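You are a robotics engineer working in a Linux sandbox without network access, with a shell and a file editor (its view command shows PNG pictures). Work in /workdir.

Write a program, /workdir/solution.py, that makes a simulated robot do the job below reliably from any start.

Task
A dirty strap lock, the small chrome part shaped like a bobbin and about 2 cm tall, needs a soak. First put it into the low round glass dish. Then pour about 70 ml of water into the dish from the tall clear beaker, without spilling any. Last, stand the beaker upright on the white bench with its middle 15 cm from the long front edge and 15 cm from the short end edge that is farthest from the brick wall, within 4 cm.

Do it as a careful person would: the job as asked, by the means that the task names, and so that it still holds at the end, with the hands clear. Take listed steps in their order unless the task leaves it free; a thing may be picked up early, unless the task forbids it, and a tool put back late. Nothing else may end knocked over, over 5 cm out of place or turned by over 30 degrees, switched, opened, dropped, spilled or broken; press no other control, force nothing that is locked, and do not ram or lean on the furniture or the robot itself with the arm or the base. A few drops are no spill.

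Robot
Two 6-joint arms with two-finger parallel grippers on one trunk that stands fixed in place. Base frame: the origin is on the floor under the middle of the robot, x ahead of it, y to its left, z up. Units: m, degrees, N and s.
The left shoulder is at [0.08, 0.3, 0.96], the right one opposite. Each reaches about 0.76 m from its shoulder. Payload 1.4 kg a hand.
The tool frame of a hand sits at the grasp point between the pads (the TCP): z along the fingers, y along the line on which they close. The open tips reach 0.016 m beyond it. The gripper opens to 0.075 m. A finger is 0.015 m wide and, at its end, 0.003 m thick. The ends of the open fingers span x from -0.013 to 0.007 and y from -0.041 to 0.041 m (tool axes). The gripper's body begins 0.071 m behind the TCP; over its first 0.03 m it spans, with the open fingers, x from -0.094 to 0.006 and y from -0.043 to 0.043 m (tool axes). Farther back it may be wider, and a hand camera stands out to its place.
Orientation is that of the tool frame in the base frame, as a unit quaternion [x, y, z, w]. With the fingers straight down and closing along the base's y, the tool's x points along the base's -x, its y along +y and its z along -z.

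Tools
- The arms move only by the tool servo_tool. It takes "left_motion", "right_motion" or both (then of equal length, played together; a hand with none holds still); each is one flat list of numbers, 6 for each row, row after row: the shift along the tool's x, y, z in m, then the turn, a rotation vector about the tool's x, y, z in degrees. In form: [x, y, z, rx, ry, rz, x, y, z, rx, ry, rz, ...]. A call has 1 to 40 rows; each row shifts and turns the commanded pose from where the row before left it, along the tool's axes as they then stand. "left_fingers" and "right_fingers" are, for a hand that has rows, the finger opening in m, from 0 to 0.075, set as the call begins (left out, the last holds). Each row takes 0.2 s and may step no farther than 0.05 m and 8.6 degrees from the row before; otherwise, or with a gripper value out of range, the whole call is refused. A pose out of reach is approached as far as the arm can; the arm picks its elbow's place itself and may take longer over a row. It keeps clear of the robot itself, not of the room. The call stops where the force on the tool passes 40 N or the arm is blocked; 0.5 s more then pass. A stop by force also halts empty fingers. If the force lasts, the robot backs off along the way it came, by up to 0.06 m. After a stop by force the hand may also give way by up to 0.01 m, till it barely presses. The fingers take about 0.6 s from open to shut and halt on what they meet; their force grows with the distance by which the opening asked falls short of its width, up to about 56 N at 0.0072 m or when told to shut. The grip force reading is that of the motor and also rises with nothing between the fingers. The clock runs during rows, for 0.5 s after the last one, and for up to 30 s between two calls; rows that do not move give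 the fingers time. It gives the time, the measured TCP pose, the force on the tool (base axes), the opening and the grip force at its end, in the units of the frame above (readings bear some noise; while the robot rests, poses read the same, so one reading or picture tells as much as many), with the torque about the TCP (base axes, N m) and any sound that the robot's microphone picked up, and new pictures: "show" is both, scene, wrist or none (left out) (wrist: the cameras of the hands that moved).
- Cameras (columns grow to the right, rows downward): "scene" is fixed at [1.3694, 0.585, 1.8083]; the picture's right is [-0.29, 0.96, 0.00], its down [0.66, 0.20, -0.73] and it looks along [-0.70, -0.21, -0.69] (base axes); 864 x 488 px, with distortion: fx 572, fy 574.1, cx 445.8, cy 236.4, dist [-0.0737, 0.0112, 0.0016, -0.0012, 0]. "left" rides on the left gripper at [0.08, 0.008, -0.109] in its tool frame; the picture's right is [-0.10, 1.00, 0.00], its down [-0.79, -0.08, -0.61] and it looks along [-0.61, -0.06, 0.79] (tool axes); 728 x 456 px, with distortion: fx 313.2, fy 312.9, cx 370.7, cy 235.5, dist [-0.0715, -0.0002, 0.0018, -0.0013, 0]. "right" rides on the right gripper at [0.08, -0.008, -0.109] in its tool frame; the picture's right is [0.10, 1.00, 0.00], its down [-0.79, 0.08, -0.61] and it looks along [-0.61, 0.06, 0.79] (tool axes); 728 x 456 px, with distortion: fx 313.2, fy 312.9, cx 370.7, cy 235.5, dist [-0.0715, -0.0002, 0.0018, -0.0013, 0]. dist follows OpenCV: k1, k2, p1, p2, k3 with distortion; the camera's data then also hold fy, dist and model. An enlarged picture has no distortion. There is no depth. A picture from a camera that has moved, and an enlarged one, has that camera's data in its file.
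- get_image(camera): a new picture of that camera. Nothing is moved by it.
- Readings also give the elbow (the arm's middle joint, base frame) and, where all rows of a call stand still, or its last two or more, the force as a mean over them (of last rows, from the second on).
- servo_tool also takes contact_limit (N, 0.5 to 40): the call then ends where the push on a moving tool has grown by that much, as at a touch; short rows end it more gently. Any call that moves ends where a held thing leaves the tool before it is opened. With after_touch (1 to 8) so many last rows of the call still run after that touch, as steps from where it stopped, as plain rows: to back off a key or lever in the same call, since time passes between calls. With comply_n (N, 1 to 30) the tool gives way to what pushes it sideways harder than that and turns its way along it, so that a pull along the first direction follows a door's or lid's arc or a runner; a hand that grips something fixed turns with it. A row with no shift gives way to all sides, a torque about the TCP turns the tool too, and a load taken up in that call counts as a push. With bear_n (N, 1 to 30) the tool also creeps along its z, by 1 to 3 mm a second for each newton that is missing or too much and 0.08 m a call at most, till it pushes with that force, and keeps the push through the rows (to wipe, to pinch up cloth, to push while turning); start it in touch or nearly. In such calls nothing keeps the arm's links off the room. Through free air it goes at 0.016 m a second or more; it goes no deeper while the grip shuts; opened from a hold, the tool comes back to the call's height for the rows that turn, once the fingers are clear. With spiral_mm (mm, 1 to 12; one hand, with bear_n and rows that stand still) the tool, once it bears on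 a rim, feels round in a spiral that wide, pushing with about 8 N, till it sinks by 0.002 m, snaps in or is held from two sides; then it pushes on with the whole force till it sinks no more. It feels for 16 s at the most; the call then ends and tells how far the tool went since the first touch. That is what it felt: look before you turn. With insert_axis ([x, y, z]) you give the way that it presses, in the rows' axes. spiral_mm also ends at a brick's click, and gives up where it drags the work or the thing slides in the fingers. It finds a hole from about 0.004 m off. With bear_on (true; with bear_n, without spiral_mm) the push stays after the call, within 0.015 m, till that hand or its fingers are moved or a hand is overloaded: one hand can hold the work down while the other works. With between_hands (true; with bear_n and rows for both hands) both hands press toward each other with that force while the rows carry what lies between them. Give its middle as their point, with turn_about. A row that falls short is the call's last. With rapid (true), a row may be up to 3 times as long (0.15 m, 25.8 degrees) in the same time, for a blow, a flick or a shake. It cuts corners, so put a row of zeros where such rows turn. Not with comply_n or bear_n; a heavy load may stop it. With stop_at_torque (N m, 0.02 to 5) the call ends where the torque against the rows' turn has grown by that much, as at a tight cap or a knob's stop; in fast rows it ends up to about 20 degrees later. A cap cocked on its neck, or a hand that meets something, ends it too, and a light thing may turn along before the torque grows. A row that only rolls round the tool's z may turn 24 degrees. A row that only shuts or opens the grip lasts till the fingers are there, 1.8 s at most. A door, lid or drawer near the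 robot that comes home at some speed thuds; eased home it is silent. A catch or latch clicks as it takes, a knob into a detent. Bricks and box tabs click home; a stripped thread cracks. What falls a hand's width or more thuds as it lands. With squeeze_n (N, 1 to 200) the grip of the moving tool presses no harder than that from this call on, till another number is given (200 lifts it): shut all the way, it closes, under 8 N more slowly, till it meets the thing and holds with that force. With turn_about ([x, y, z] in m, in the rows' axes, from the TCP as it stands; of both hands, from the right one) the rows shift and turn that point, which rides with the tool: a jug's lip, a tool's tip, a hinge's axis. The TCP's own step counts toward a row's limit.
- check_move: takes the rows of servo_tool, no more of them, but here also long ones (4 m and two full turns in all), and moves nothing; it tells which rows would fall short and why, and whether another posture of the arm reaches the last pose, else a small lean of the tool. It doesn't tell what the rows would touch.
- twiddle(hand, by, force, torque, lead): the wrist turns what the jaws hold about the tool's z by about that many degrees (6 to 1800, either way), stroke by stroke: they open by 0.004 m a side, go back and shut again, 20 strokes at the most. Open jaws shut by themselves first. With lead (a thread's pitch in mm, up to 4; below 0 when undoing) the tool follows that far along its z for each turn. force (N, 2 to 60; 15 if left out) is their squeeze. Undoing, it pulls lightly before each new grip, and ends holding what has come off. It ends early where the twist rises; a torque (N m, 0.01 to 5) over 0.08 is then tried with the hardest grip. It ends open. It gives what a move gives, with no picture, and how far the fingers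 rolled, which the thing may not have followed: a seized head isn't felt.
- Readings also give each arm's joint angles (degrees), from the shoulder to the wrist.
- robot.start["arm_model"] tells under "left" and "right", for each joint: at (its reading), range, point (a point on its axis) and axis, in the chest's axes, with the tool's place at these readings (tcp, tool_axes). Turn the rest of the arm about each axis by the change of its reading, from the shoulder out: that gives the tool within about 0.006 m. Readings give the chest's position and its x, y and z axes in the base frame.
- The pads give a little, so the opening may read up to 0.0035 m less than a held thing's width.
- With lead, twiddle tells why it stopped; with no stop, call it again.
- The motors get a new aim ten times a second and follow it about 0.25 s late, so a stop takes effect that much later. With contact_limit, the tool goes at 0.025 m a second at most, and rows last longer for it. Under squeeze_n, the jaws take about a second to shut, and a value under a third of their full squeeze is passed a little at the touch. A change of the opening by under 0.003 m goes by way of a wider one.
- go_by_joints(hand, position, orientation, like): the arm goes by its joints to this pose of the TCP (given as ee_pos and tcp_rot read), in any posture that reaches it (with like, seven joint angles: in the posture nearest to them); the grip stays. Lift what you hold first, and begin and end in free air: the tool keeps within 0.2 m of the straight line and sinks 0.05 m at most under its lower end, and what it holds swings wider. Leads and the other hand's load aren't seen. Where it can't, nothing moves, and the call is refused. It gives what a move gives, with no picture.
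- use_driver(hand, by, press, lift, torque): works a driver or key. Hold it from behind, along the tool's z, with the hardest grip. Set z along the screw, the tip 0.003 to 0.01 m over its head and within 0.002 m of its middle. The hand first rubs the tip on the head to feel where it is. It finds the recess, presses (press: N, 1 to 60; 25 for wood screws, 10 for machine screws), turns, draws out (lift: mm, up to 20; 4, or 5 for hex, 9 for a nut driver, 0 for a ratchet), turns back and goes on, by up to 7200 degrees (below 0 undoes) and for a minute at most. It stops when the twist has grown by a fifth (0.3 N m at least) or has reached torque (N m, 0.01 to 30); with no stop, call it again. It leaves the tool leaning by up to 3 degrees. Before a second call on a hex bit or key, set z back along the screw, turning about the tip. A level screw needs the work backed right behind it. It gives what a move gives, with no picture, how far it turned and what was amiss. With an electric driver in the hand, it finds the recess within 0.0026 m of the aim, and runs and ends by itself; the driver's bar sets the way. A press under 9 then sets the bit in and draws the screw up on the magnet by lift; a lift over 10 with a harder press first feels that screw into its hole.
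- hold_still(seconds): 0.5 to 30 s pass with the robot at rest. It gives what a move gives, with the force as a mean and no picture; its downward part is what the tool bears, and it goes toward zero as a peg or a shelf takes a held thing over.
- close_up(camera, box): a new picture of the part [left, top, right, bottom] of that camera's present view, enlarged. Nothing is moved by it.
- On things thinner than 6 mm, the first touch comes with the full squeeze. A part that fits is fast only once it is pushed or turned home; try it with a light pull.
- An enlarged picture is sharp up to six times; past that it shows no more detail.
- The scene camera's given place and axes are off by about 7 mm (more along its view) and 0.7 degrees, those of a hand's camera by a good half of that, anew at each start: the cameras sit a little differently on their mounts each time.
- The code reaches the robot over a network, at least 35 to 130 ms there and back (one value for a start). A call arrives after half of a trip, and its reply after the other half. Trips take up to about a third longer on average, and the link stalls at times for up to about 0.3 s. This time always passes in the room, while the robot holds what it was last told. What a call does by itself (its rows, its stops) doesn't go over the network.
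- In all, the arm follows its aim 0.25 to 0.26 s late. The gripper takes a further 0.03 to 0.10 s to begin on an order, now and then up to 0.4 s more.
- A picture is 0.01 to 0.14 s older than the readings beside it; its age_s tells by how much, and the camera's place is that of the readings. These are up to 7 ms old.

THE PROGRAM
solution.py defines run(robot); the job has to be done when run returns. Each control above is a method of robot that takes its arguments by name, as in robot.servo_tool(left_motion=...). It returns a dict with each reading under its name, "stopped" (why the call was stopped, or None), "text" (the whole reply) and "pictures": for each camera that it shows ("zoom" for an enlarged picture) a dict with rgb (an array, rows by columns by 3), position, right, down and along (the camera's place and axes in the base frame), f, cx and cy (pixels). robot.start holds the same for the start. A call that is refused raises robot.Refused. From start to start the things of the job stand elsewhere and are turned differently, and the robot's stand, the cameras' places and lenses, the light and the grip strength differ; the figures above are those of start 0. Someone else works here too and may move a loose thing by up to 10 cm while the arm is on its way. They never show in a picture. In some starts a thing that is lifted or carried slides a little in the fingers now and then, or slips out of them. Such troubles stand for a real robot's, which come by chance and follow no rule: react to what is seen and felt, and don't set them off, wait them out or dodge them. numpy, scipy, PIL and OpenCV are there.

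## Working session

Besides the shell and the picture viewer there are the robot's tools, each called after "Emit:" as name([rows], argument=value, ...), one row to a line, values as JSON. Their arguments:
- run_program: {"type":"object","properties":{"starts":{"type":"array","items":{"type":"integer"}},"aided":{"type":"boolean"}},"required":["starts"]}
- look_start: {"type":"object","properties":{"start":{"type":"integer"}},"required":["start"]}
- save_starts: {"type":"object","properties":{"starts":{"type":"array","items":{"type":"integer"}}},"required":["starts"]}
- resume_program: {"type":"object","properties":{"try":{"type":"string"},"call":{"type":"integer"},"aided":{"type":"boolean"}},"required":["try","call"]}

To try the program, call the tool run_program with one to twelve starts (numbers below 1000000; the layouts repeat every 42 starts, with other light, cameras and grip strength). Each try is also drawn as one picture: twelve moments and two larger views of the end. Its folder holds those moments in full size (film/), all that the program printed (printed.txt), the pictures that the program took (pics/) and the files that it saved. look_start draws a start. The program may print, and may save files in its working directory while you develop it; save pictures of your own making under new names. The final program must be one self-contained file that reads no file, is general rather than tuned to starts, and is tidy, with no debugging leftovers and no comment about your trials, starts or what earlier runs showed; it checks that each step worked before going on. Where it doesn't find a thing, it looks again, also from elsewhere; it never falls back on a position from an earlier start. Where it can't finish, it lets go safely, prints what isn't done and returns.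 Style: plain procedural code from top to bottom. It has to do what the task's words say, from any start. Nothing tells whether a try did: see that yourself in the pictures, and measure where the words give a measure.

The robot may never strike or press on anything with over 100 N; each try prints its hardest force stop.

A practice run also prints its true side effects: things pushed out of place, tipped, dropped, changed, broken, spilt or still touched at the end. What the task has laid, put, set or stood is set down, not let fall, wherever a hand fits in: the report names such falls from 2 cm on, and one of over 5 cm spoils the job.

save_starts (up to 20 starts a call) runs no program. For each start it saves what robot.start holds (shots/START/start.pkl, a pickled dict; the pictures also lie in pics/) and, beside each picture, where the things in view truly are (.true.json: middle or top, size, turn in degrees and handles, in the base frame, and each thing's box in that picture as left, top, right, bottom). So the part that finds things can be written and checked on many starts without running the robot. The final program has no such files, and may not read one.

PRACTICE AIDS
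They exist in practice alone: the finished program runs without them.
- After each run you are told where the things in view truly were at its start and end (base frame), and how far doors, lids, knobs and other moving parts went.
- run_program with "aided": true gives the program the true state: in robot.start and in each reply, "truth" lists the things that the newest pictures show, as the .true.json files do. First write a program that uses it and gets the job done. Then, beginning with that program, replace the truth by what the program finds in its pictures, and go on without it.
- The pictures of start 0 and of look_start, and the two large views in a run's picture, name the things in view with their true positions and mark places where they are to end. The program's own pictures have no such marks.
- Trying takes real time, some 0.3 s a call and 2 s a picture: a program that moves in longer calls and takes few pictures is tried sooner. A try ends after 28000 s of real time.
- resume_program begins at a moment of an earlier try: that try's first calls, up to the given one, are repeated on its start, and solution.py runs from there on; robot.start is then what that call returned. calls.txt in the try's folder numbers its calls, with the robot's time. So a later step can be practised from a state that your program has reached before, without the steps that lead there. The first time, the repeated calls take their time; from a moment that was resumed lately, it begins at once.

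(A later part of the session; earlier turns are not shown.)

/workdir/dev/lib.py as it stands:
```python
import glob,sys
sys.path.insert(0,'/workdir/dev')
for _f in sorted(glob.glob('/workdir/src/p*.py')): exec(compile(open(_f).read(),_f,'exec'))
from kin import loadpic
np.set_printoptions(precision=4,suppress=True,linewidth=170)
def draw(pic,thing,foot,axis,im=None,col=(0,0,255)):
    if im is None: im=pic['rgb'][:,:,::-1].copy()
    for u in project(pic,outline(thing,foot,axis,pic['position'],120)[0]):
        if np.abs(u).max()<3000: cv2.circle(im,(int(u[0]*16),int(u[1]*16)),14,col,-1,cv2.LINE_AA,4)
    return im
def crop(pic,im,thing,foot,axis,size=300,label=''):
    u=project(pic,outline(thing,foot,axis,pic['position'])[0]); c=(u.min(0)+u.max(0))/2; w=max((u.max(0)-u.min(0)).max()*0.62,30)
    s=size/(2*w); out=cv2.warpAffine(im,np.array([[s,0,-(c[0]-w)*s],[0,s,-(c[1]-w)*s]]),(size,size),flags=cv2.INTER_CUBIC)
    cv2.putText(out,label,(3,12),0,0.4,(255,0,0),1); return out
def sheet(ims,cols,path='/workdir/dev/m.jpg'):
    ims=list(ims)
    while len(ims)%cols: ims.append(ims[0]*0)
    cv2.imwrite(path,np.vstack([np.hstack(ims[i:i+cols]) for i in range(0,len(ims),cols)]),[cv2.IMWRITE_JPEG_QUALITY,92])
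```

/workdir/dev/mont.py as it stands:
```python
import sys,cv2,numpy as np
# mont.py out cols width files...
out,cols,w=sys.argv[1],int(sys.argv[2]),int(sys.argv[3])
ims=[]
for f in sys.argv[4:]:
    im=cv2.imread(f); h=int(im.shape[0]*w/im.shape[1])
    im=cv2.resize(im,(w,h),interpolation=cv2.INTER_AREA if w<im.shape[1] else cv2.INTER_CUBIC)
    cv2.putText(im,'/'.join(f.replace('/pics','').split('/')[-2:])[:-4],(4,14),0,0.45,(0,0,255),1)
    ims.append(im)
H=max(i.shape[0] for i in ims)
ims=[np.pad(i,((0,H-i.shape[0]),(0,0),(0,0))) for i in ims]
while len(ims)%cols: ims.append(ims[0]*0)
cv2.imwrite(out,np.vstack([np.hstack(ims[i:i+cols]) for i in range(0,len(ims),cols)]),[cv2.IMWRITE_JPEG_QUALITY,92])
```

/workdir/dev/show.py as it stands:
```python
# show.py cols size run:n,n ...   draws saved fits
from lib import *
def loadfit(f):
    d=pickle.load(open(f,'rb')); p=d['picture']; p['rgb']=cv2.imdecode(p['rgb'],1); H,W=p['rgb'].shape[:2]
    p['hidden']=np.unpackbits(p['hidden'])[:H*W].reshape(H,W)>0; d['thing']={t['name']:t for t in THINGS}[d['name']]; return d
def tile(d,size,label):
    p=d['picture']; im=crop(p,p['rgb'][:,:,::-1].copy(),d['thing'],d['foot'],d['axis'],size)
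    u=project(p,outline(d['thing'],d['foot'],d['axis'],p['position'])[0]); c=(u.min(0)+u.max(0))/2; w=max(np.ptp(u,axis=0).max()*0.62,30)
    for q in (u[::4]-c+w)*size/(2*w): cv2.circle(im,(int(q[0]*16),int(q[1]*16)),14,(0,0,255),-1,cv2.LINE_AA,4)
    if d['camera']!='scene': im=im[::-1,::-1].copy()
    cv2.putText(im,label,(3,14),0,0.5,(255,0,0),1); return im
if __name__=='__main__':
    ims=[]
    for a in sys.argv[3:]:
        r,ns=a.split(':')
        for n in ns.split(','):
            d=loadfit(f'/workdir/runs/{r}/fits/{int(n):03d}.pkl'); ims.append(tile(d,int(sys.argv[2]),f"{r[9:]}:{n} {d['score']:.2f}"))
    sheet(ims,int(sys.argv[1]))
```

```bash
cd /workdir; python dev/mont.py dev/m.jpg 4 470 runs/025_start*/end.jpg; awk '$1>135 && $1<200' runs/025_start101/log.txt | grep -v "route" | cut -c1-120; awk '$1>145 && $1<175' runs/025_start101/trace.txt | cut -c1-120; echo; grep -B6 -A5 RETRY runs/025_start107/log.txt | cut -c1-120; awk '$1>215 && $1<228' runs/025_start103/trace.txt | cut -c1-120
```

```text
138.8 #46 left beaker 0.48/1.00 d [1.1 2.4 1.4] lean 0.9
138.8   shift left [-6.5  1.2  2.6] twist [ 0.8 -0.7 -1.7]
147.3 #47 left beaker 0.51/0.84 d [ 1.5 -0.1  1.4] lean 0.9
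147.3   grip [-5.2 -0.1 84.7] [0.4 0.7 0. ]
147.3 choose beaker 5.6 left [-5.2 -0.1 84.7] 15 None
147.3 pour -26.914486141174915 -68.0
151.2 !! stopped in row 12 (left hand): the held thing left the tool; the commanded pose is now the measured one
151.2 RETRY the left arm stopped short (stopped in row 12 (left hand): the held thing left the tool; the commanded pose 
162.2 #48 scene beaker 0.76/1.00 d [27.9 -4.6 18.1] lean 0.3
162.2 #49 scene dish 0.75/1.00 d [-9.6 10.2 14.5] lean 0.2
162.2 choose beaker 7.6 left [-4.  0. 86.] 14 None
166.4 #50 left beaker 0.63/1.00 d [0.9 2.8 1.2] lean 0.4
166.4   shift left [-5.9 -3.   0.4] twist [ 0.4  0.2 -0.5]
166.4 #51 scene beaker 0.73/1.00 d [-9.8  9.  15.4] lean 0.5
170.9 #52 left beaker 0.57/1.00 d [-2.7  6.3  0.9] lean 0.7
170.9   shift left [-8.5  2.8  1.5] twist [ 0.6 -0.  -1. ]
172.7 #53 left beaker 0.50/1.00 d [-0.2  0.4 -0. ] lean 0.3
172.7   shift left [-8.7  3.1  1.5] twist [ 0.7  0.  -1.4]
183.1 #54 left beaker 0.23/0.80 NO d [-4.5  1.7  3.8] lean 1.1
183.1 #55 left beaker 0.57/0.65 d [  2.5   0.4 -27.7] lean 1.0
183.1   grip [ -8.5  -0.8 113.4] [ 0.2 -2.8 -0. ]
183.1 RETRY the beaker has slid in the fingers
187.4 #56 scene dish 0.15/0.10 NO d [  2.9 -15.3  10. ] lean 0.1
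187.4 guesses dish [(0.34, [0.86, 0.07]), (0.34, [0.66, 0.07]), (0.27, [0.79, 0.42]), (0.26, [0.76, 0.07]), (0.26, [0.77
187.4 #57 scene dish 0.31/1.00 NO d [-1.2 -3.  -3.1] lean 0.4
187.4 #58 scene dish 0.26/0.47 NO d [-2.8 -9.5 -8.4] lean 0.2
187.4 #59 scene dish 0.28/1.00 NO d [-8.   0.9  5.5] lean 0.0
187.4 #60 scene dish 0.26/0.82 NO d [  9.6 -11.7 -12.7] lean 0.1
187.4 #61 scene dish 0.23/0.94 NO d [3.1 1.9 6. ] lean 0.1
187.4 #62 scene dish 0.07/0.15 NO d [ 1.9  2.5 -5. ] lean 0.0
187.4 #63 scene dish 0.22/1.00 NO d [5.3 3.8 9.9] lean 0.1
187.4 #64 scene dish 0.07/0.51 NO d [-0.3  5.1  2.7] lean 0.0
195.1 guesses dish [(0.34, [0.87, 0.07]), (0.33, [0.66, 0.07]), (0.27, [0.79, 0.42]), (0.26, [0.77, 0.15]), (0.26, [0.76
195.1 #65 scene dish 0.31/1.00 NO d [-4.8 -5.2 -4. ] lean 0.1
195.1 #66 scene dish 0.25/0.44 NO d [-2.  -2.4 -4.2] lean 0.1
195.1 #67 scene dish 0.28/1.00 NO d [-2.3  0.2  0.5] lean 0.1
195.1 #68 scene dish 0.23/0.94 NO d [1.4 3.3 7.7] lean 0.1
195.1 #69 scene dish 0.25/0.82 NO d [ 2.4 -4.1 -6.1] lean 0.2
195.1 #70 scene dish 0.08/0.15 NO d [ 3.   1.8 -6.6] lean 0.1
195.1 #71 scene dish 0.22/1.00 NO d [ 4.9  3.8 10.2] lean 0.1
195.1 #72 scene dish 0.08/0.18 NO d [13.8 -3.5  6.7] lean 0.0
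195.1 guesses dish [(0.56, [0.67, 0.14]), (0.49, [0.81, 0.22]), (0.38, [0.74, 0.16]), (0.36, [0.63, 0.83]), (0.36, [0.6,
195.1 #73 right dish 0.78/0.53 d [ 3.   5.8 -3.2] lean 0.6
145.6 left [ 595.3  274.5 1027.1] e=[ 0.1  0.  -1.5] r=[ 0.2  0.4 -0.1] gap=0.0708 g=42.1 q=[ -3.  13. 111. -18.  -2.   
147.3 left [ 588.9  274.8 1046.2] e=[ 0.7  0.1 -0.4] r=[ 0.2 -0.3 -0.1] gap=0.0708 g=42.7 q=[ -3.  10. 110. -16.  -2.   
151.2 left [ 661.   256.8 1069.3] e=[-13.6  10.5  16.9] r=[-0.6 -4.2  9. ] gap=0.0204 g=0.0 q=[ -0.  25.  88. -11.  16. 
152.7 left [ 660.6  256.1 1069.4] e=[-0.4 -0.7  0.1] r=[ 0.   0.1 -0. ] gap=0.0002 g=0.1 q=[ -0.  25.  88. -11.  16.   7
155.0 left [ 660.5  256.3 1069.3] e=[-0.5 -0.5  0. ] r=[ 0.1  0.1 -0.1] gap=0.0748 g=0.1 q=[ -0.  25.  88. -11.  16.   7
159.0 left [ 535.1  297.4 1135. ] e=[-1.6  2.   0.6] r=[ 0.1 -0.3  0.2] gap=0.0748 g=0.2 q=[ 4. 12. 71. 44. 16. 16.]
162.2 left [ 302.   388.3 1110.3] e=[-2.3 -0.6  0.3] r=[ 0.  -0.2  0.2] gap=0.0748 g=0.0 q=[ 19. -28. 103.  60.  -2.   1
166.4 left [ 502.2  260.3 1092.4] e=[-2.7 -3.2  2.3] r=[-0.3 -0.5 -0.2] gap=0.0748 g=0.0 q=[-5.  3. 90. 35. -0. -0.]
170.0 left [ 563.1  258.4 1037.7] e=[-2.5 -2.3 -0.7] r=[ 0.   0.4 -0.6] gap=0.0748 g=0.0 q=[ -5.   6. 114. -13.  -0.   0
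170.9 left [ 565.   259.1 1037. ] e=[-0.6 -1.6 -1.4] r=[ 0.1 -0.1 -0.4] gap=0.0748 g=0.1 q=[ -5.   6. 115. -14.  -0.   1
172.7 left [ 597.4  265.7 1031.5] e=[-0.5  2.   1. ] r=[-0.1 -0.3  0.2] gap=0.0748 g=0.2 q=[ -4.  13. 111. -20.   0.   1

128.8 pour 35.39102886388066 68.0
128.8 #47 scene dish 0.76/1.00 d [-14.  -17.4  21.5] lean 0.2
128.8 route right [0.1 0.4] 0.4 [[64, 11, 104], [55, -2, 105], [56, -9, 103], [62, -14, 104], [70, -13, 105]]
134.9 #48 right beaker 0.21/0.63 NO d [-8.2 -9.  -6.4] lean 0.6
134.9 #49 right beaker 0.44/0.62 d [  1.3   0.1 -33.1] lean 0.6
134.9   grip [ -8.    0.5 116.7] [-0.1 -2.5  0. ]
134.9 RETRY the beaker has slid in the fingers
139.2 #50 scene dish 0.75/1.00 d [-14.  -17.3  21.5] lean 0.3
139.2 choose beaker 11.1 right [ -8.    0.5 116.7] 12 [55.8  6.1 94. ]
139.2 route right [3.1 0. ] 3.1 [[56, 0, 105], [56, 0, 106], [56, 1, 107], [55, 3, 108], [55, 5, 107]]
142.4 #51 right beaker 0.45/0.61 d [-0.4 -0.3 -0.4] lean 0.9
142.4   grip [ -6.9  -0.4 117.1] [ 0.8  0.6 -0. ]
215.2 left [ 617.6 -114.5 1070.7] e=[-1.5 -3.  13.1] r=[-1.  -1.6  0.1] gap=0.0708 g=36.3 q=[-38.  50.  46.   7.  -3.   
216.8 left [ 619.  -112.6 1063.1] e=[-0.1 -1.1  5.5] r=[-0.4 -0.5  0.2] gap=0.0708 g=36.3 q=[-37.  50.  46.   8.  -3.   
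217.6 left [ 618.7 -112.2 1059.9] e=[-0.4 -0.7  2.3] r=[-0.2 -0.1  0.3] gap=0.0708 g=36.1 q=[-37.  50.  46.   8.  -3.   
219.6 left [ 620.8 -115.2 1043.2] e=[-0.6 -1.7  4.5] r=[-0.6 -0.3 -0.2] gap=0.0708 g=36.7 q=[-37.  50.  50.   4.  -3.   
220.4 left [ 620.9 -115.8 1042.4] e=[-0.5 -2.3  5.7] r=[-0.6 -0.3 -0.2] gap=0.0708 g=36.5 q=[-37.  50.  50.   3.  -3.   
221.2 left [ 622.8 -116.8 1041.8] e=[ 1.4 -3.3  7.1] r=[-1.4 -1.4 -0.2] gap=0.0708 g=36.4 q=[-37.  50.  51.   1.  -3.   
222.7 left [ 622.3 -117.5 1042.8] e=[ 0.9 -4.   8.1] r=[-1.5 -1.4 -0.3] gap=0.0748 g=0.1 q=[-37.  50.  51.   1.  -3.   2
224.5 left [ 622.3 -117.5 1042.7] e=[ 0.   0.  -0.1] r=[0. 0. 0.] gap=0.0748 g=0.0 q=[-37.  50.  51.   1.  -3.   2.]
```

View /workdir/dev/m.jpg

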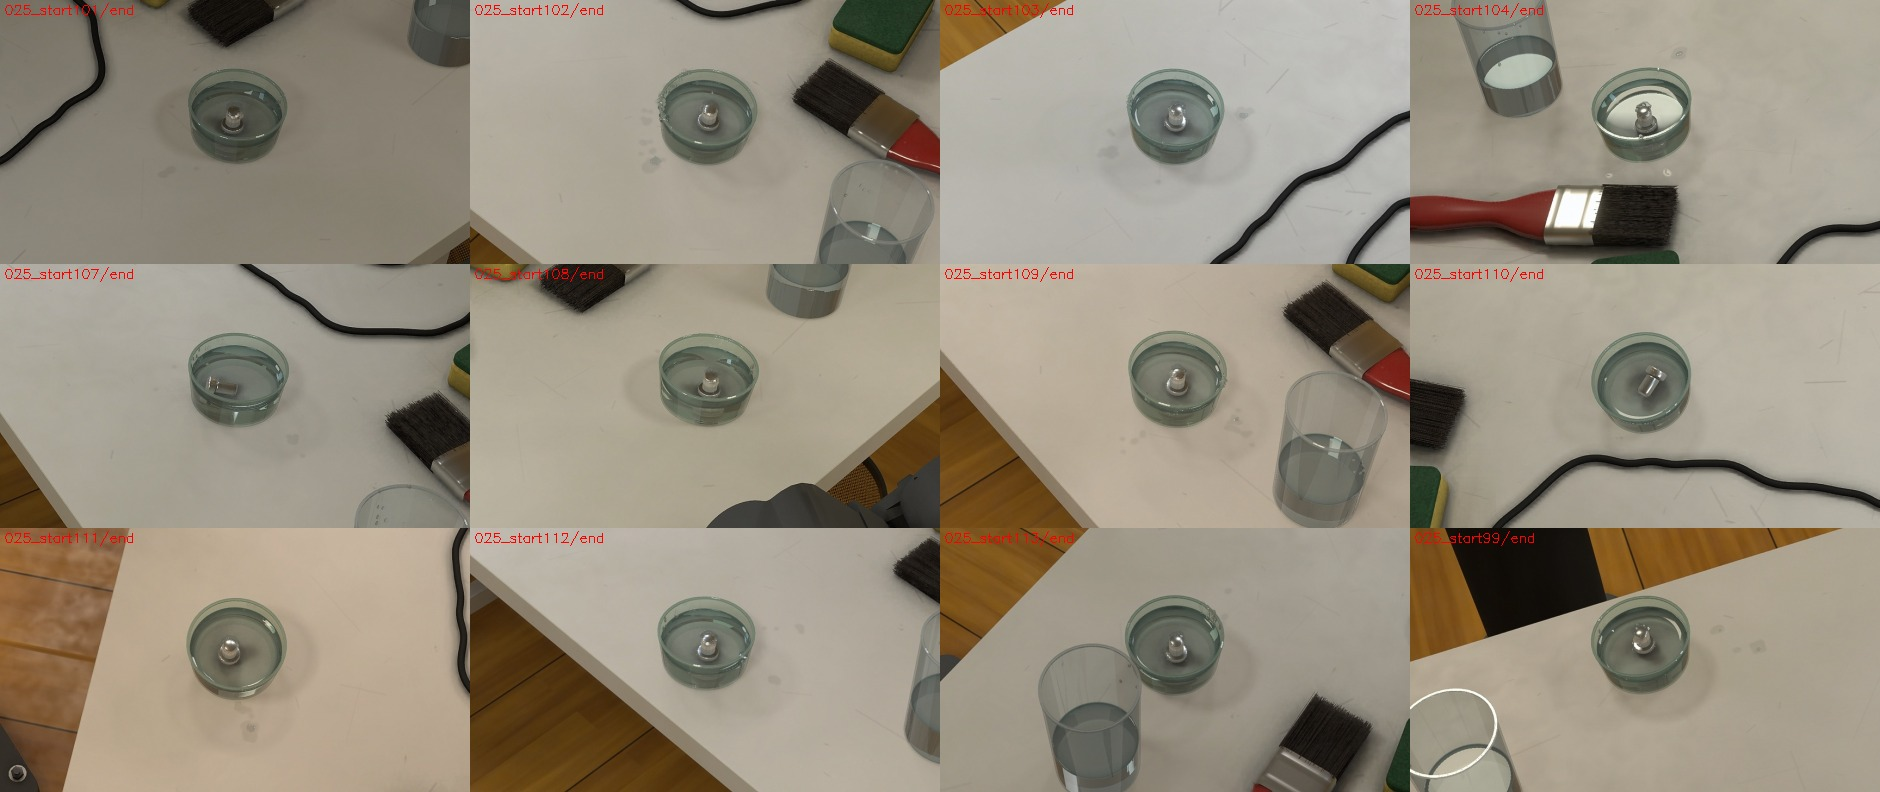

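```bash
cd /workdir; python dev/mont.py dev/m.jpg 4 470 runs/023_start*/end.jpg; for s in 102 109 103 108 110; do echo "== $s"; grep "DISH\|TILT" runs/025_start$s/log.txt | awk '{ if ($2=="DISH") printf "%s ", $3; else printf "[%s] ", $4 }'; echo; done
```

```text
== 102
[0.8] [37.5] [53.7] 23.0 25.0 32.0 33.5 34.0 [65.1] 39.5 40.5 [66.3] 53.0 56.5 58.5 59.0 [67.5] 60.0 [68.1] 61.0 [68.6] 68.5 
== 109
[0.3] [36.9] [53.1] 35.5 43.0 44.0 [65.0] 52.0 52.0 [66.2] 57.5 59.0 59.5 [67.1] 70.0 
== 103
[0.8] [36.5] [52.5] 28.0 36.0 37.0 [65.0] 55.0 57.5 59.0 60.0 [66.2] 62.0 63.5 63.5 [66.7] 69.0 
== 108
[1.0] [35.6] [52.3] 25.0 26.0 [64.9] 39.5 41.0 42.5 43.5 [66.1] 56.0 58.0 58.0 [67.3] 62.0 64.0 64.5 [67.9] 67.5 
== 110
[0.6] [37.2] [53.0] 29.5 37.0 39.0 39.0 [65.1] 44.0 45.5 46.0 [66.3] 53.0 55.0 56.5 58.0 58.0 [67.5] 58.5 [68.1] 65.0 
```

View /workdir/dev/m.jpg

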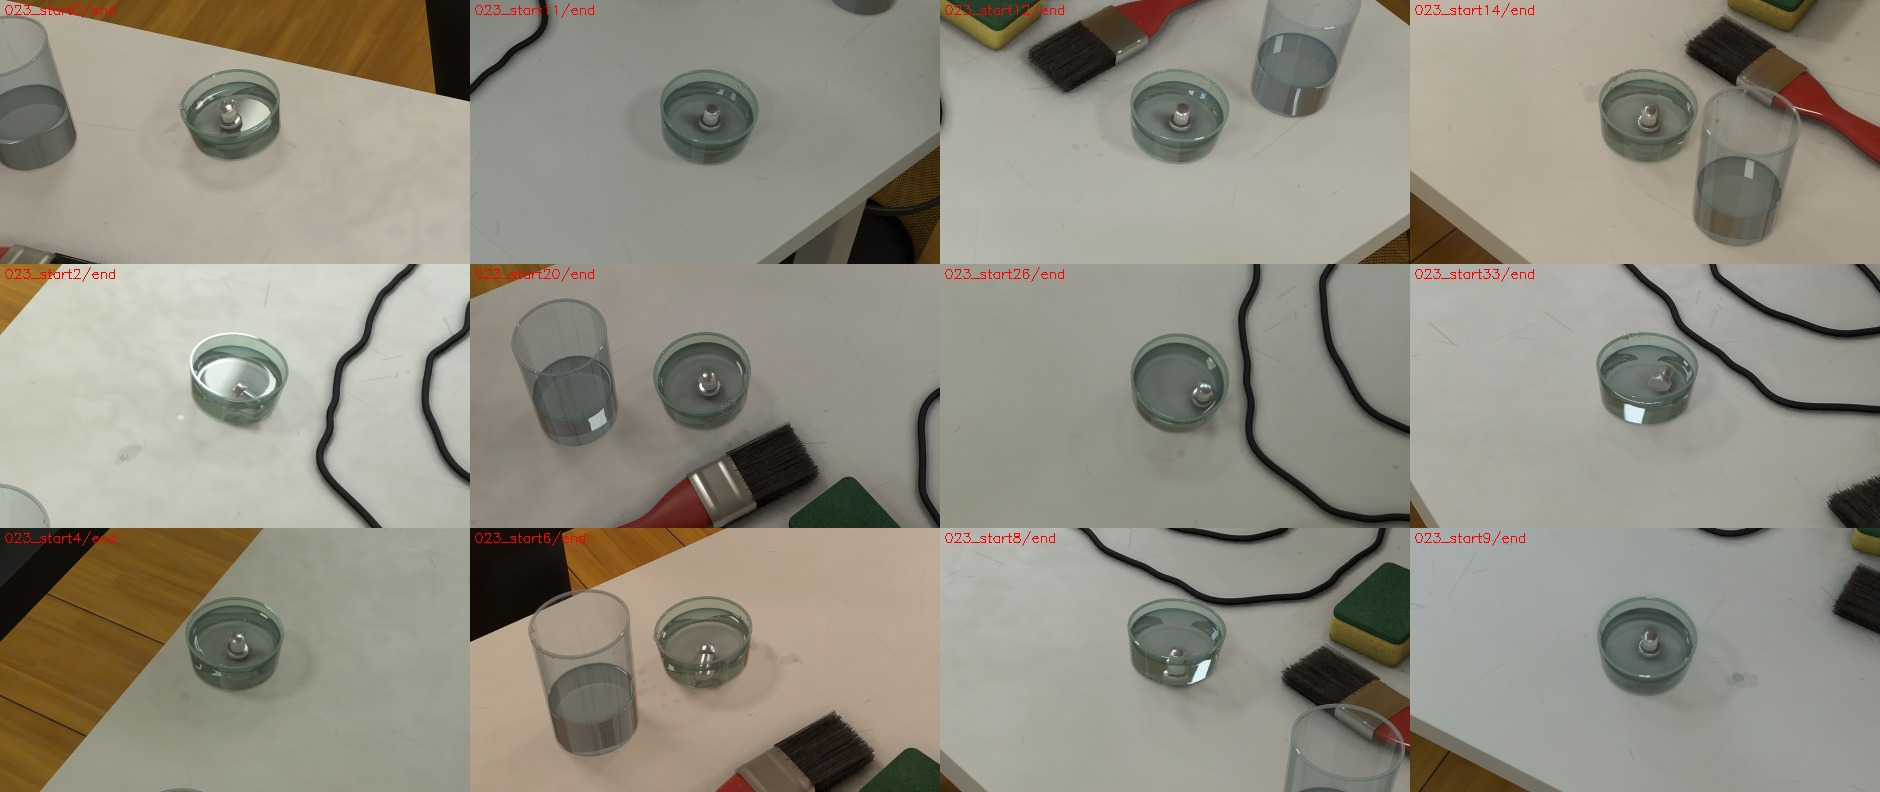

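```bash
cd /workdir; grep "#.* dish\|#.* beaker\|DISH\|TILT" runs/025_start109/log.txt | awk '$1>150 && $1<225' | cut -c1-42 | tr '\n' ';' | cut -c1-3000; cd dev; cat > raw.py <<'E'
# raw.py cols width run:n,n   whole pictures of saved fits
from show import *
ims=[]; W=int(sys.argv[2])
for a in sys.argv[3:]:
    r,ns=a.split(':')
    for n in ns.split(','):
        d=loadfit(f'/workdir/runs/{r}/fits/{int(n):03d}.pkl'); im=cv2.resize(d['picture']['rgb'][:,:,::-1],(W,int(W*0.58)),interpolation=cv2.INTER_AREA)
        if d['camera']!='scene': im=im[::-1,::-1].copy()
        cv2.putText(im,f"{r[9:]}:{n}",(3,14),0,0.5,(0,0,255),1); ims.append(im)
sheet(ims,int(sys.argv[1]))
E
```

```text
150.4 #58 left beaker 0.66/0.82 d [-0.1  0;150.4 #59 scene beaker 0.34/0.29 NO d [-0.;150.4 #60 right beaker 0.58/0.55 d [ 0.3 -;150.4 TILT cmd 53.1 est 52.9 lag [-0.7 -1.;150.4 #61 scene dish 0.64/0.90 d [-1.7 -1.;163.4 #62 scene dish 0.56/0.71 d [-2.3 -2.;163.4 #63 right dish 0.72/1.00 d [ 0.4 -3.;163.4 DISH 35.5 expected 45;163.4 #64 scene dish 0.59/0.71 d [-1.9 -1.;163.4 #65 right dish 0.74/1.00 d [ 0.6 -2.;163.4 DISH 43.0 expected 45;163.4 #66 scene dish 0.59/0.71 d [-2.4 -2.;163.4 #67 right dish 0.73/1.00 d [ 0.8 -2.;163.4 DISH 44.0 expected 45;163.4 TILT cmd 65.0 est 64.6 lag [0.1 1.2 ;163.4 #68 left beaker 0.62/0.82 d [0.1 0. ;171.1 #69 scene dish 0.60/0.68 d [-5.2 -4.;171.1 #70 right dish 0.74/1.00 d [ 1.2 -2.;171.1 DISH 52.0 expected 54;171.1 #71 scene dish 0.60/0.68 d [-2.6 -2.;171.1 #72 right dish 0.75/1.00 d [ 1.  -3.;171.1 DISH 52.0 expected 54;171.1 TILT cmd 66.2 est 65.9 lag [ 1.   0.;171.1 #73 left beaker 0.61/0.82 d [-0.  -0;176.9 #74 scene dish 0.53/0.67 d [-3.9 -3.;176.9 #75 right dish 0.70/1.00 d [-0.4 -4.;176.9 DISH 57.5 expected 61;176.9 #76 scene dish 0.55/0.68 d [-1.8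 -1.;176.9 #77 right dish 0.70/1.00 d [-0.5 -4.;176.9 DISH 59.0 expected 61;176.9 #78 scene dish 0.56/0.68 d [-2.  -2.;176.9 #79 right dish 0.70/1.00 d [-0.8 -4.;176.9 DISH 59.5 expected 61;176.9 TILT cmd 67.1 est 66.7 lag [ 0.6  0.;176.9 #80 left beaker 0.60/0.82 d [ 0.1 -0;184.2 #81 scene dish 0.53/0.66 d [ 3.4  2.;184.2 #82 right dish 0.68/1.00 d [ 0.6 -3.;184.2 DISH 70.0 expected 65;201.6 #83 scene beaker 0.71/0.77 d [-0.5 -;201.6 #84 right beaker 0.61/0.75 d [ 1.8 -;201.6 #85 scene dish 0.67/1.00 d [-1.4 -1.;201.6 #86 right dish 0.70/1.00 d [ 1.7 -3.;212.6 #87 left beaker 0.64/0.83 d [ 0.8 -0;212.6 #88 scene dish 0.74/1.00 d [-1.2 -1.;216.0 #89 left beaker 0.68/0.83 d [-0.   0;216.0 #90 scene dish 0.73/0.97 d [-1.4 -1.;219.4 #91 left beaker 0.67/0.83 d [-0.1  0;
```

```bash
cd /workdir/dev; python raw.py 3 620 025_start109:63,67,75,82,84,86,62,81,88
```

```text
(no output)
```

View /workdir/dev/m.jpg

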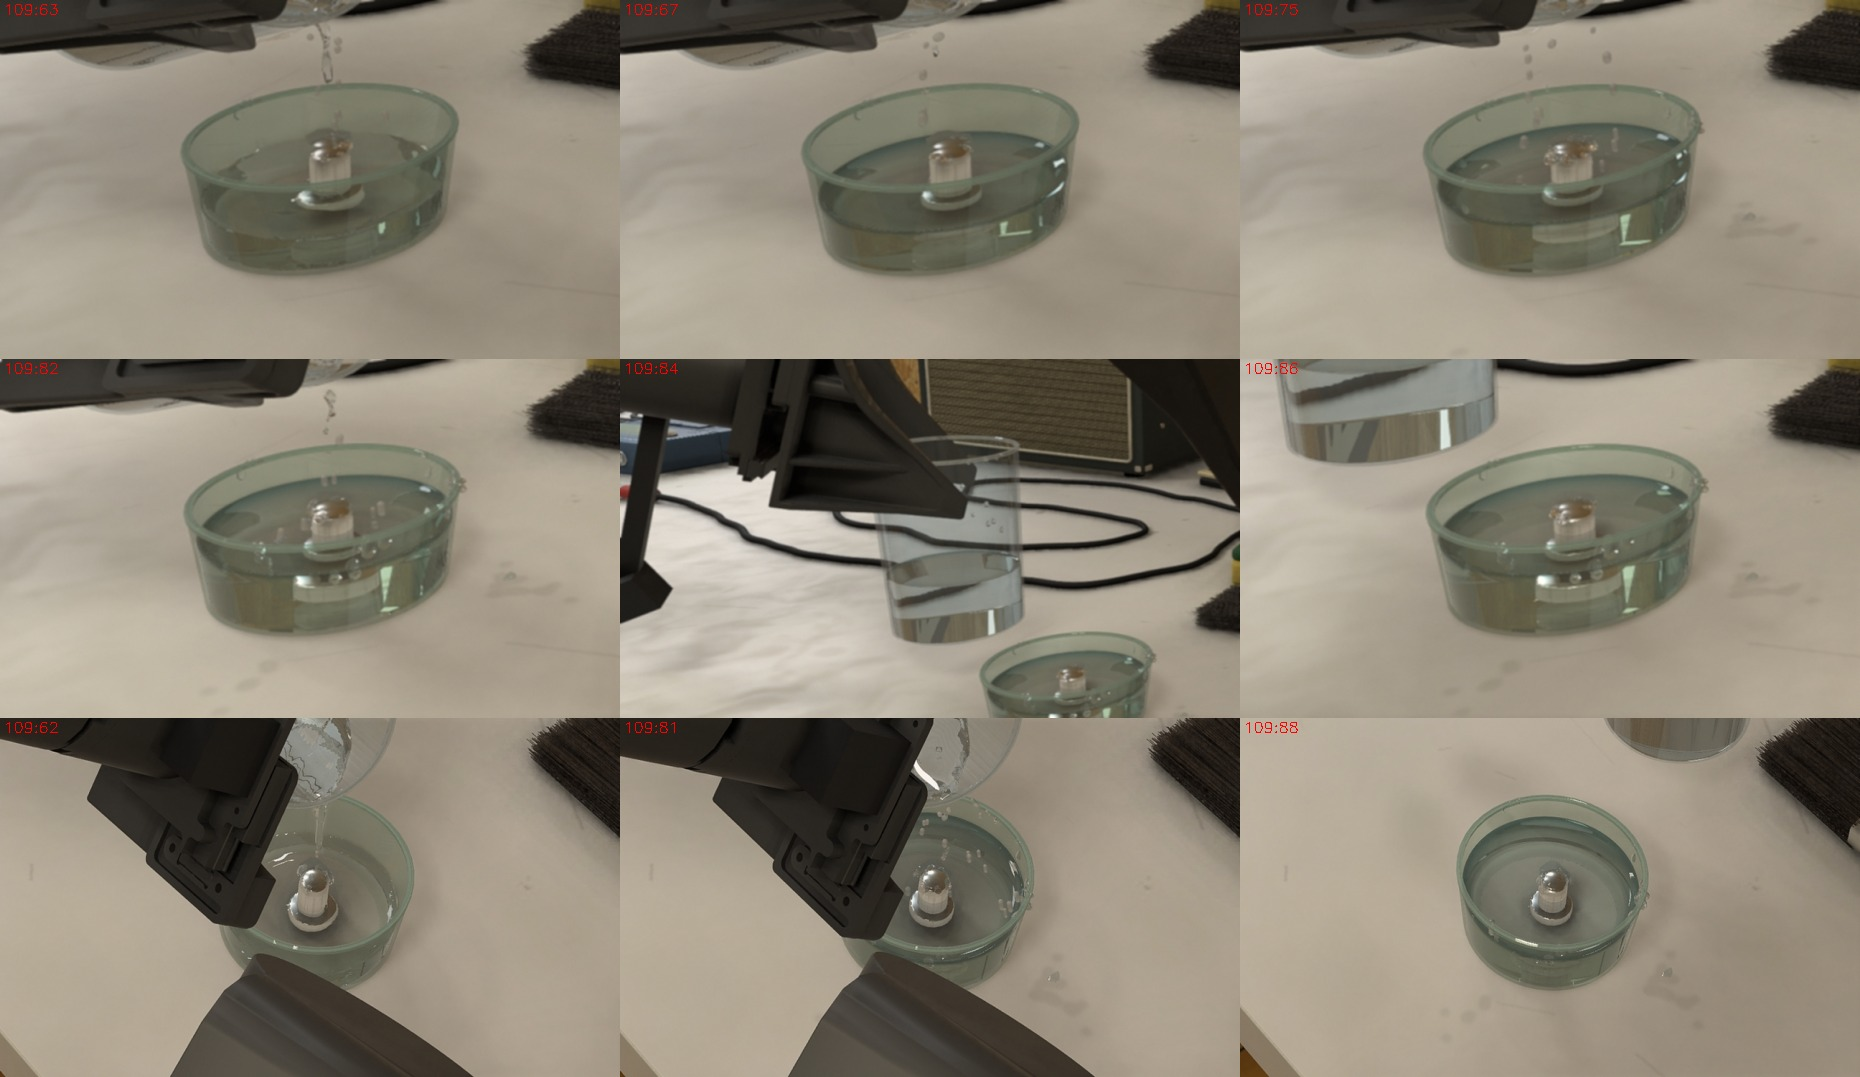

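```bash
cd /workdir; ls; cat build.sh; wc -l src/*; cat src/p4_plan.py
```

```text
build.sh
dev
pics
runs
shots
solution.py
src
start0
#!/bin/sh
cd /workdir; if [ "$1" = final ]; then cat src/p*.py | grep -v '#D$' > solution.py; else cat src/p*.py > solution.py; fi; python -m pyflakes solution.py 2>/dev/null; python -c "import ast;ast.parse(open('/workdir/solution.py').read())"; wc -l solution.py
  228 src/p1_motion.py
  247 src/p2_vision.py
  240 src/p3_look.py
  208 src/p4_plan.py
  463 src/p5_task.py
   43 src/p6_debug.py
 1429 total


# ---------------------------------------------------------------- planning
# Choices are made by cost: about 1 is a little awkward, HOPELESS can't be done.
# A grip is the tool's pose in the frame of a thing: at its foot, z up its axis, x the way the hand faces.

HOPELESS, RELAY_COST = 100, 3
SWINGS = np.arange(-60, 61, 12)  # of the hand, away from straight out
CARRY_HEIGHT = 0.018
FREE_STRIP = (0.06, 0.21)  # the part of the bench, from its front edge, where loads travel and rest


def grips_of(thing):
    return np.array([make_pose([-short, 0, height], tool_axes(0, pitch)) for pitch, height, short in thing["grips"]])


def off_strip(world, points):
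    inward = (points - world["bench"][:3, 3]) @ world["bench"][:3, 0]
    return np.maximum(FREE_STRIP[0] - inward, 0) + np.maximum(inward - FREE_STRIP[1], 0) / 2


def clearance(world, centres, radii, others):
    """The least distance from balls to the other things."""
    least = np.full(centres.shape[:-2], 1.0)
    for thing in others:
        d = centres - place_of(world, thing)
        out, over = np.hypot(d[..., 0], d[..., 1]) - thing["radius"], d[..., 2] - thing["height"]
        away = np.hypot(np.maximum(out, 0), np.maximum(over, 0)) + np.minimum(np.maximum(out, over), 0)
        least = np.minimum(least, (away - radii).min(-1))
    return least


def hand_cost(world, arm, poses, gap, others):
    """What tool poses cost for being near the arm's limits, the bench and the other things."""
    joints, short = joints_for(arm["hand"], as_read(arm, poses))
    room = np.delete(np.minimum(joints - JOINT_MIN, JOINT_MAX - joints), 2, -1).min(-1)
    balls = hand_balls(gap)
    centres = apply(poses, balls[:, :3])
    over_bench = (centres[..., 2] - balls[:, 3]).min(-1) - BENCH_TOP
    return (5 * np.exp(short / 0.008) + 5 * np.exp(-room / 5) + 2 * np.exp(-over_bench / 0.006)
            + 10 * np.exp(-clearance(world, centres, balls[:, 3], others) / 0.008))


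def load_cost(world, thing, stands, others):
    """What poses of a carried thing cost for being near the others, high up or off the free strip."""
    feet, room = stands[..., :3, 3], clearance(world, apply(stands, skin_of(thing)), 0, others)
    return (10 * np.exp(-room / 0.008) + (off_strip(world, feet) / 0.03) ** 2
            + ((feet[..., 2] - BENCH_TOP - CARRY_HEIGHT) / (0.015 if thing is BEAKER else 0.04)) ** 2)


def others_than(world, *things):
    return [thing for thing in on_bench(world) if thing not in things]


def reaching(world, arm, thing, grips, spots):
    """For each grip and each spot, the cost and the tool's pose of the best way to a thing there."""
    facing = azimuth_of(spots + arm["shift"] - TURRET[arm["hand"]])[:, None] + SWINGS
    poses = make_pose(spots[:, None], turn(facing[..., None] * UP)) @ grips[:, None, None]
    gripped = LOCK if thing is DISH else thing
    others = others_than(world, thing, gripped)
    stops = [(0, 0, 0), *thing["way"], np.mean(thing["way"][:2], axis=0)]
    costs = np.max([hand_cost(world, arm, backed(poses, *stop), gripped["open"], others) for stop in stops], 0)
    costs += (SWINGS / 60) ** 2 + 0.2 * np.arange(len(grips))[:, None, None]
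    if is_lying(world, thing):
        costs += 1.5 * np.sin(2 * np.radians(facing - azimuth_of(world["seen"][thing["name"]][1]))) ** 2
    best = costs.argmin(-1)
    return costs.min(-1), np.take_along_axis(poses, best[..., None, None, None], 2)[:, :, 0]


def resting_spots(world, thing, near):
    """Spots where a thing may be stood for a while, the given one first, and what each costs."""
    spots = bench_grid(world, np.linspace(*FREE_STRIP, 6), np.arange(0.1, 0.8, 0.025))
    spots = np.vstack([near, spots[length(spots - apply(world["bench"], BEAKER_PLACE)) > 0.07]])
    room = clearance(world, spots[:, None], thing["radius"], others_than(world, thing))
    return spots, 20 * np.exp(-room / 0.012) + (off_strip(world, spots) / 0.02) ** 2 + 2 * length(spots - near)


def choose(world, thing, ending_cost, holder=None):
    """Choose the arm and the grip with which to move a thing toward the step's ending. Gives them
    and a spot at which it has to change hands or grips first, or None if it needn't."""
    here = place_of(world, thing) if holder is None else place_below(holder)
    spots, spot_costs = resting_spots(world, thing, here)
    grips = grips_of(thing)
    tables = [(arm, grips, reaching(world, arm, thing, grips, spots)[0], ending_cost(world, arm, grips))
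              for arm in world["arms"].values()]
    onward = RELAY_COST + spot_costs + np.min([costs + endings[:, None] for _, _, costs, endings in tables], (0, 1))
    if holder is not None:
        grips = holder["grip"][None]
        tables = [(holder, grips, reaching(world, holder, thing, grips, spots)[0], ending_cost(world, holder, grips))]
    options = []
    for arm, grips, costs, endings in tables:
        for grip, cost, ending in zip(grips, costs, endings):
            first = cost[0] if holder is None else 0
            options.append((first + ending, arm, grip, None))
            options.append((first + (cost + onward).min(), arm, grip, spots[(cost + onward).argmin()]))
    cost, arm, grip, relay = min(options, key=lambda option: option[0])
    note('choose', thing['name'], round(cost, 1), arm['hand'], grip[:3, 3] * 1000, round(np.degrees(np.arcsin(-grip[2, 2]))), None if relay is None else relay * 100)  #D
    if cost > HOPELESS:
        raise GiveUp(f"no way was found to move the {thing['name']} within the arms' reach")
    return arm, grip, relay


def stand_of(arm):
    """The pose of the thing that an arm holds."""
    return where(arm) @ np.linalg.inv(arm["grip"])


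def place_below(arm):
    return stand_of(arm)[:3, 3] * FLAT + BENCH_TOP * UP


def goal_of(world):
    """The beaker's last place, a little off the mark should the dish stand close to it."""
    mark = apply(world["bench"], BEAKER_PLACE)
    away = mark - place_of(world, DISH)
    return mark + unit(away) * np.clip(0.095 - length(away), 0, 0.025)


def route(world, arm, target, gap):
    """Poses to go through on the way to a target: the straight line, bent by trials till it costs least."""
    parts = np.linspace(0, 1, 33)
    line = between(where(arm), target, parts)
    weights = np.maximum(1 - np.abs(4 * parts[:, None] - [1, 2, 3]), 0)
    dice, bends, others = np.random.default_rng(0), np.zeros((3, 3)), on_bench(world)
    for spread in (0.1, 0.06, 0.04, 0.025, 0.015, 0.01):
        trials = dice.normal(size=(120, 1, 3)) + 0.6 * dice.normal(size=(120, 3, 3))
        trials = bends + spread * np.linspace(0, 1, 120)[:, None, None] * trials * [1, 1, 0.15 if arm["held"] is BEAKER else 0.7]
        paths = shifted(line, weights @ trials)
        costs = hand_cost(world, arm, paths, gap, others)
        if arm["held"]:
            costs += load_cost(world, arm["held"], paths @ np.linalg.inv(arm["grip"]), others)
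        steps = length(np.diff(paths[..., :3, 3], axis=1))
        best = ((steps * (5 + 10 * costs[:, 1:])).sum(1) + 0.3 * costs.max(1)).argmin()
        bends = trials[best]
    note('route', arm['hand'], costs[best, [0, -1]], costs[best].max().round(1), (paths[best, ::8, :3, 3] * 100).round().astype(int).tolist())  #D
    if costs[best].max() > 12 + 2 * costs[best, [0, -1]].max():
        raise Retry(f"the {arm['hand']} hand has no clear way")
    return paths[best, 8::8]


def lookout(arm, azimuth, pitch=45, radius=0.26):
    """A pose near the shoulder and above all that stands on the bench."""
    return make_pose(TURRET[arm["hand"]] + radius * heading(azimuth) + 0.15 * UP - arm["shift"], tool_axes(azimuth, pitch))


def parking(world, arm):
    """The pose, turned outward, in which an arm hides least of the work from the scene camera."""
    points = np.array([middle for middle, _ in world["seen"].values()] + [apply(world["bench"], BEAKER_PLACE)])
    strip = bench_grid(world, FREE_STRIP, np.arange(0.1, 0.8, 0.05))
    poses = [lookout(arm, SIDE[arm["hand"]] * azimuth) for azimuth in (20, 35, 5, 50)]
    return min(poses, key=lambda pose: np.maximum(0.07 - view_room(world, arm, pose, points), 0).sum()
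               + 0.1 * (view_room(world, arm, pose, strip) < 0.03).mean())


def pouring(world, facing, way, tilts):
    """Poses of the beaker as it tips toward the dish, with the hand facing one way and the water going another.
    Its lip comes to just past the dish's middle, as low as the bench and the dish's rim allow."""
    ahead, angles = heading(way), np.radians(tilts)
    spins = turn(np.outer(tilts, np.cross(UP, ahead)))
    past = np.interp(tilts, [0, 30, 55], [-0.072, -0.035, 0.004])
    over_bench = np.interp(tilts, [0, 50], [CARRY_HEIGHT + 0.007, 0.016]) + BEAKER["height"] * np.cos(angles)
    over_rim = DISH["height"] + 0.011 + (DISH["radius"] + past) / np.tan(angles + 1e-6)
    lips = place_of(world, DISH) + np.outer(past, ahead) + np.outer(np.maximum(over_bench, over_rim), UP)
    return make_pose(lips - spins @ (0.035 * ahead + BEAKER["height"] * UP), spins @ turn(facing * UP))


def best_pour(world, arm, grips):
    """For each grip the cost of the best pour, the way that the hand faces in it, and the way of the water.
    The water leaves well ahead of the lower finger, and rather toward the other hand, which watches."""
    outward = azimuth_of(place_of(world, DISH) + arm["shift"] - TURRET[arm["hand"]])
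    options = np.array([(swing, aside) for swing in SWINGS for aside in (-68, -55, -40, 40, 55, 68)])
    ways = outward + np.cumsum(options, 1)
    stands = np.array([pouring(world, facing, way, np.array([0, 25, 50, 62, 73])) for facing, way in ways])
    poses = stands @ grips[:, None, None]
    costs = (hand_cost(world, arm, poses, 0.07, [DISH]) + np.clip(6 - 150 * spare_reach(arm, poses), 0, 6)).max(-1)
    costs += (options[:, 0] / 60) ** 2 + (68 - np.abs(options[:, 1])) / 60 + (off_strip(world, stands[:, 0, :3, 3]) / 0.025) ** 2
    costs += 1 - np.cos(np.radians(ways[:, 1] - azimuth_of(TURRET[OTHER[arm["hand"]]] - place_of(world, DISH))))
    if arm["held"]:
        costs += 4 * length((stands[:, 0] - stand_of(arm))[:, :3, 3]) - 4 * length(place_of(world, DISH) - stand_of(arm)[:3, 3])
    costs += ((grips[:, 2, 3] - grips_of(BEAKER)[0, 2, 3]) / 0.013)[:, None] ** 2
    return costs.min(1), ways[costs.argmin(1)]


def dish_cost(world, arm, grips):
    return np.full(len(grips), 2 * reaching(world, arm, DISH, grips_of(DISH), place_of(world, DISH)[None])[0].min())


def place_cost(world, arm, grips):
    return reaching(world, arm, BEAKER, grips, world["place"][None])[0][:, 0]


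def pour_cost(world, arm, grips):
    return best_pour(world, arm, grips)[0] + np.minimum(place_cost(world, arm, grips), RELAY_COST)


def place_aside(world):
    """Where the beaker had best stand while the strap lock is handled: where it is, unless it is much in the way."""
    spots, costs = resting_spots(world, BEAKER, place_of(world, BEAKER))
    moving = np.array([reaching(world, arm, BEAKER, grips_of(BEAKER), spots)[0] for arm in world["arms"].values()])
    costs += 2 * RELAY_COST + (moving + moving[..., :1]).min((0, 1))
    costs[0] = 0
    for index, place in enumerate(spots):
        supposed = {**world, "seen": {**world["seen"], "beaker": (place, UP)}}
        for thing in (LOCK, DISH):
            costs[index] += min(reaching(supposed, arm, thing, grips_of(thing), place_of(world, thing)[None])[0].min()
                                for arm in world["arms"].values())
    note('aside', costs[0].round(1), costs.min().round(1), spots[costs.argmin()] * 100)  #D
    return spots[costs.argmin()]
```

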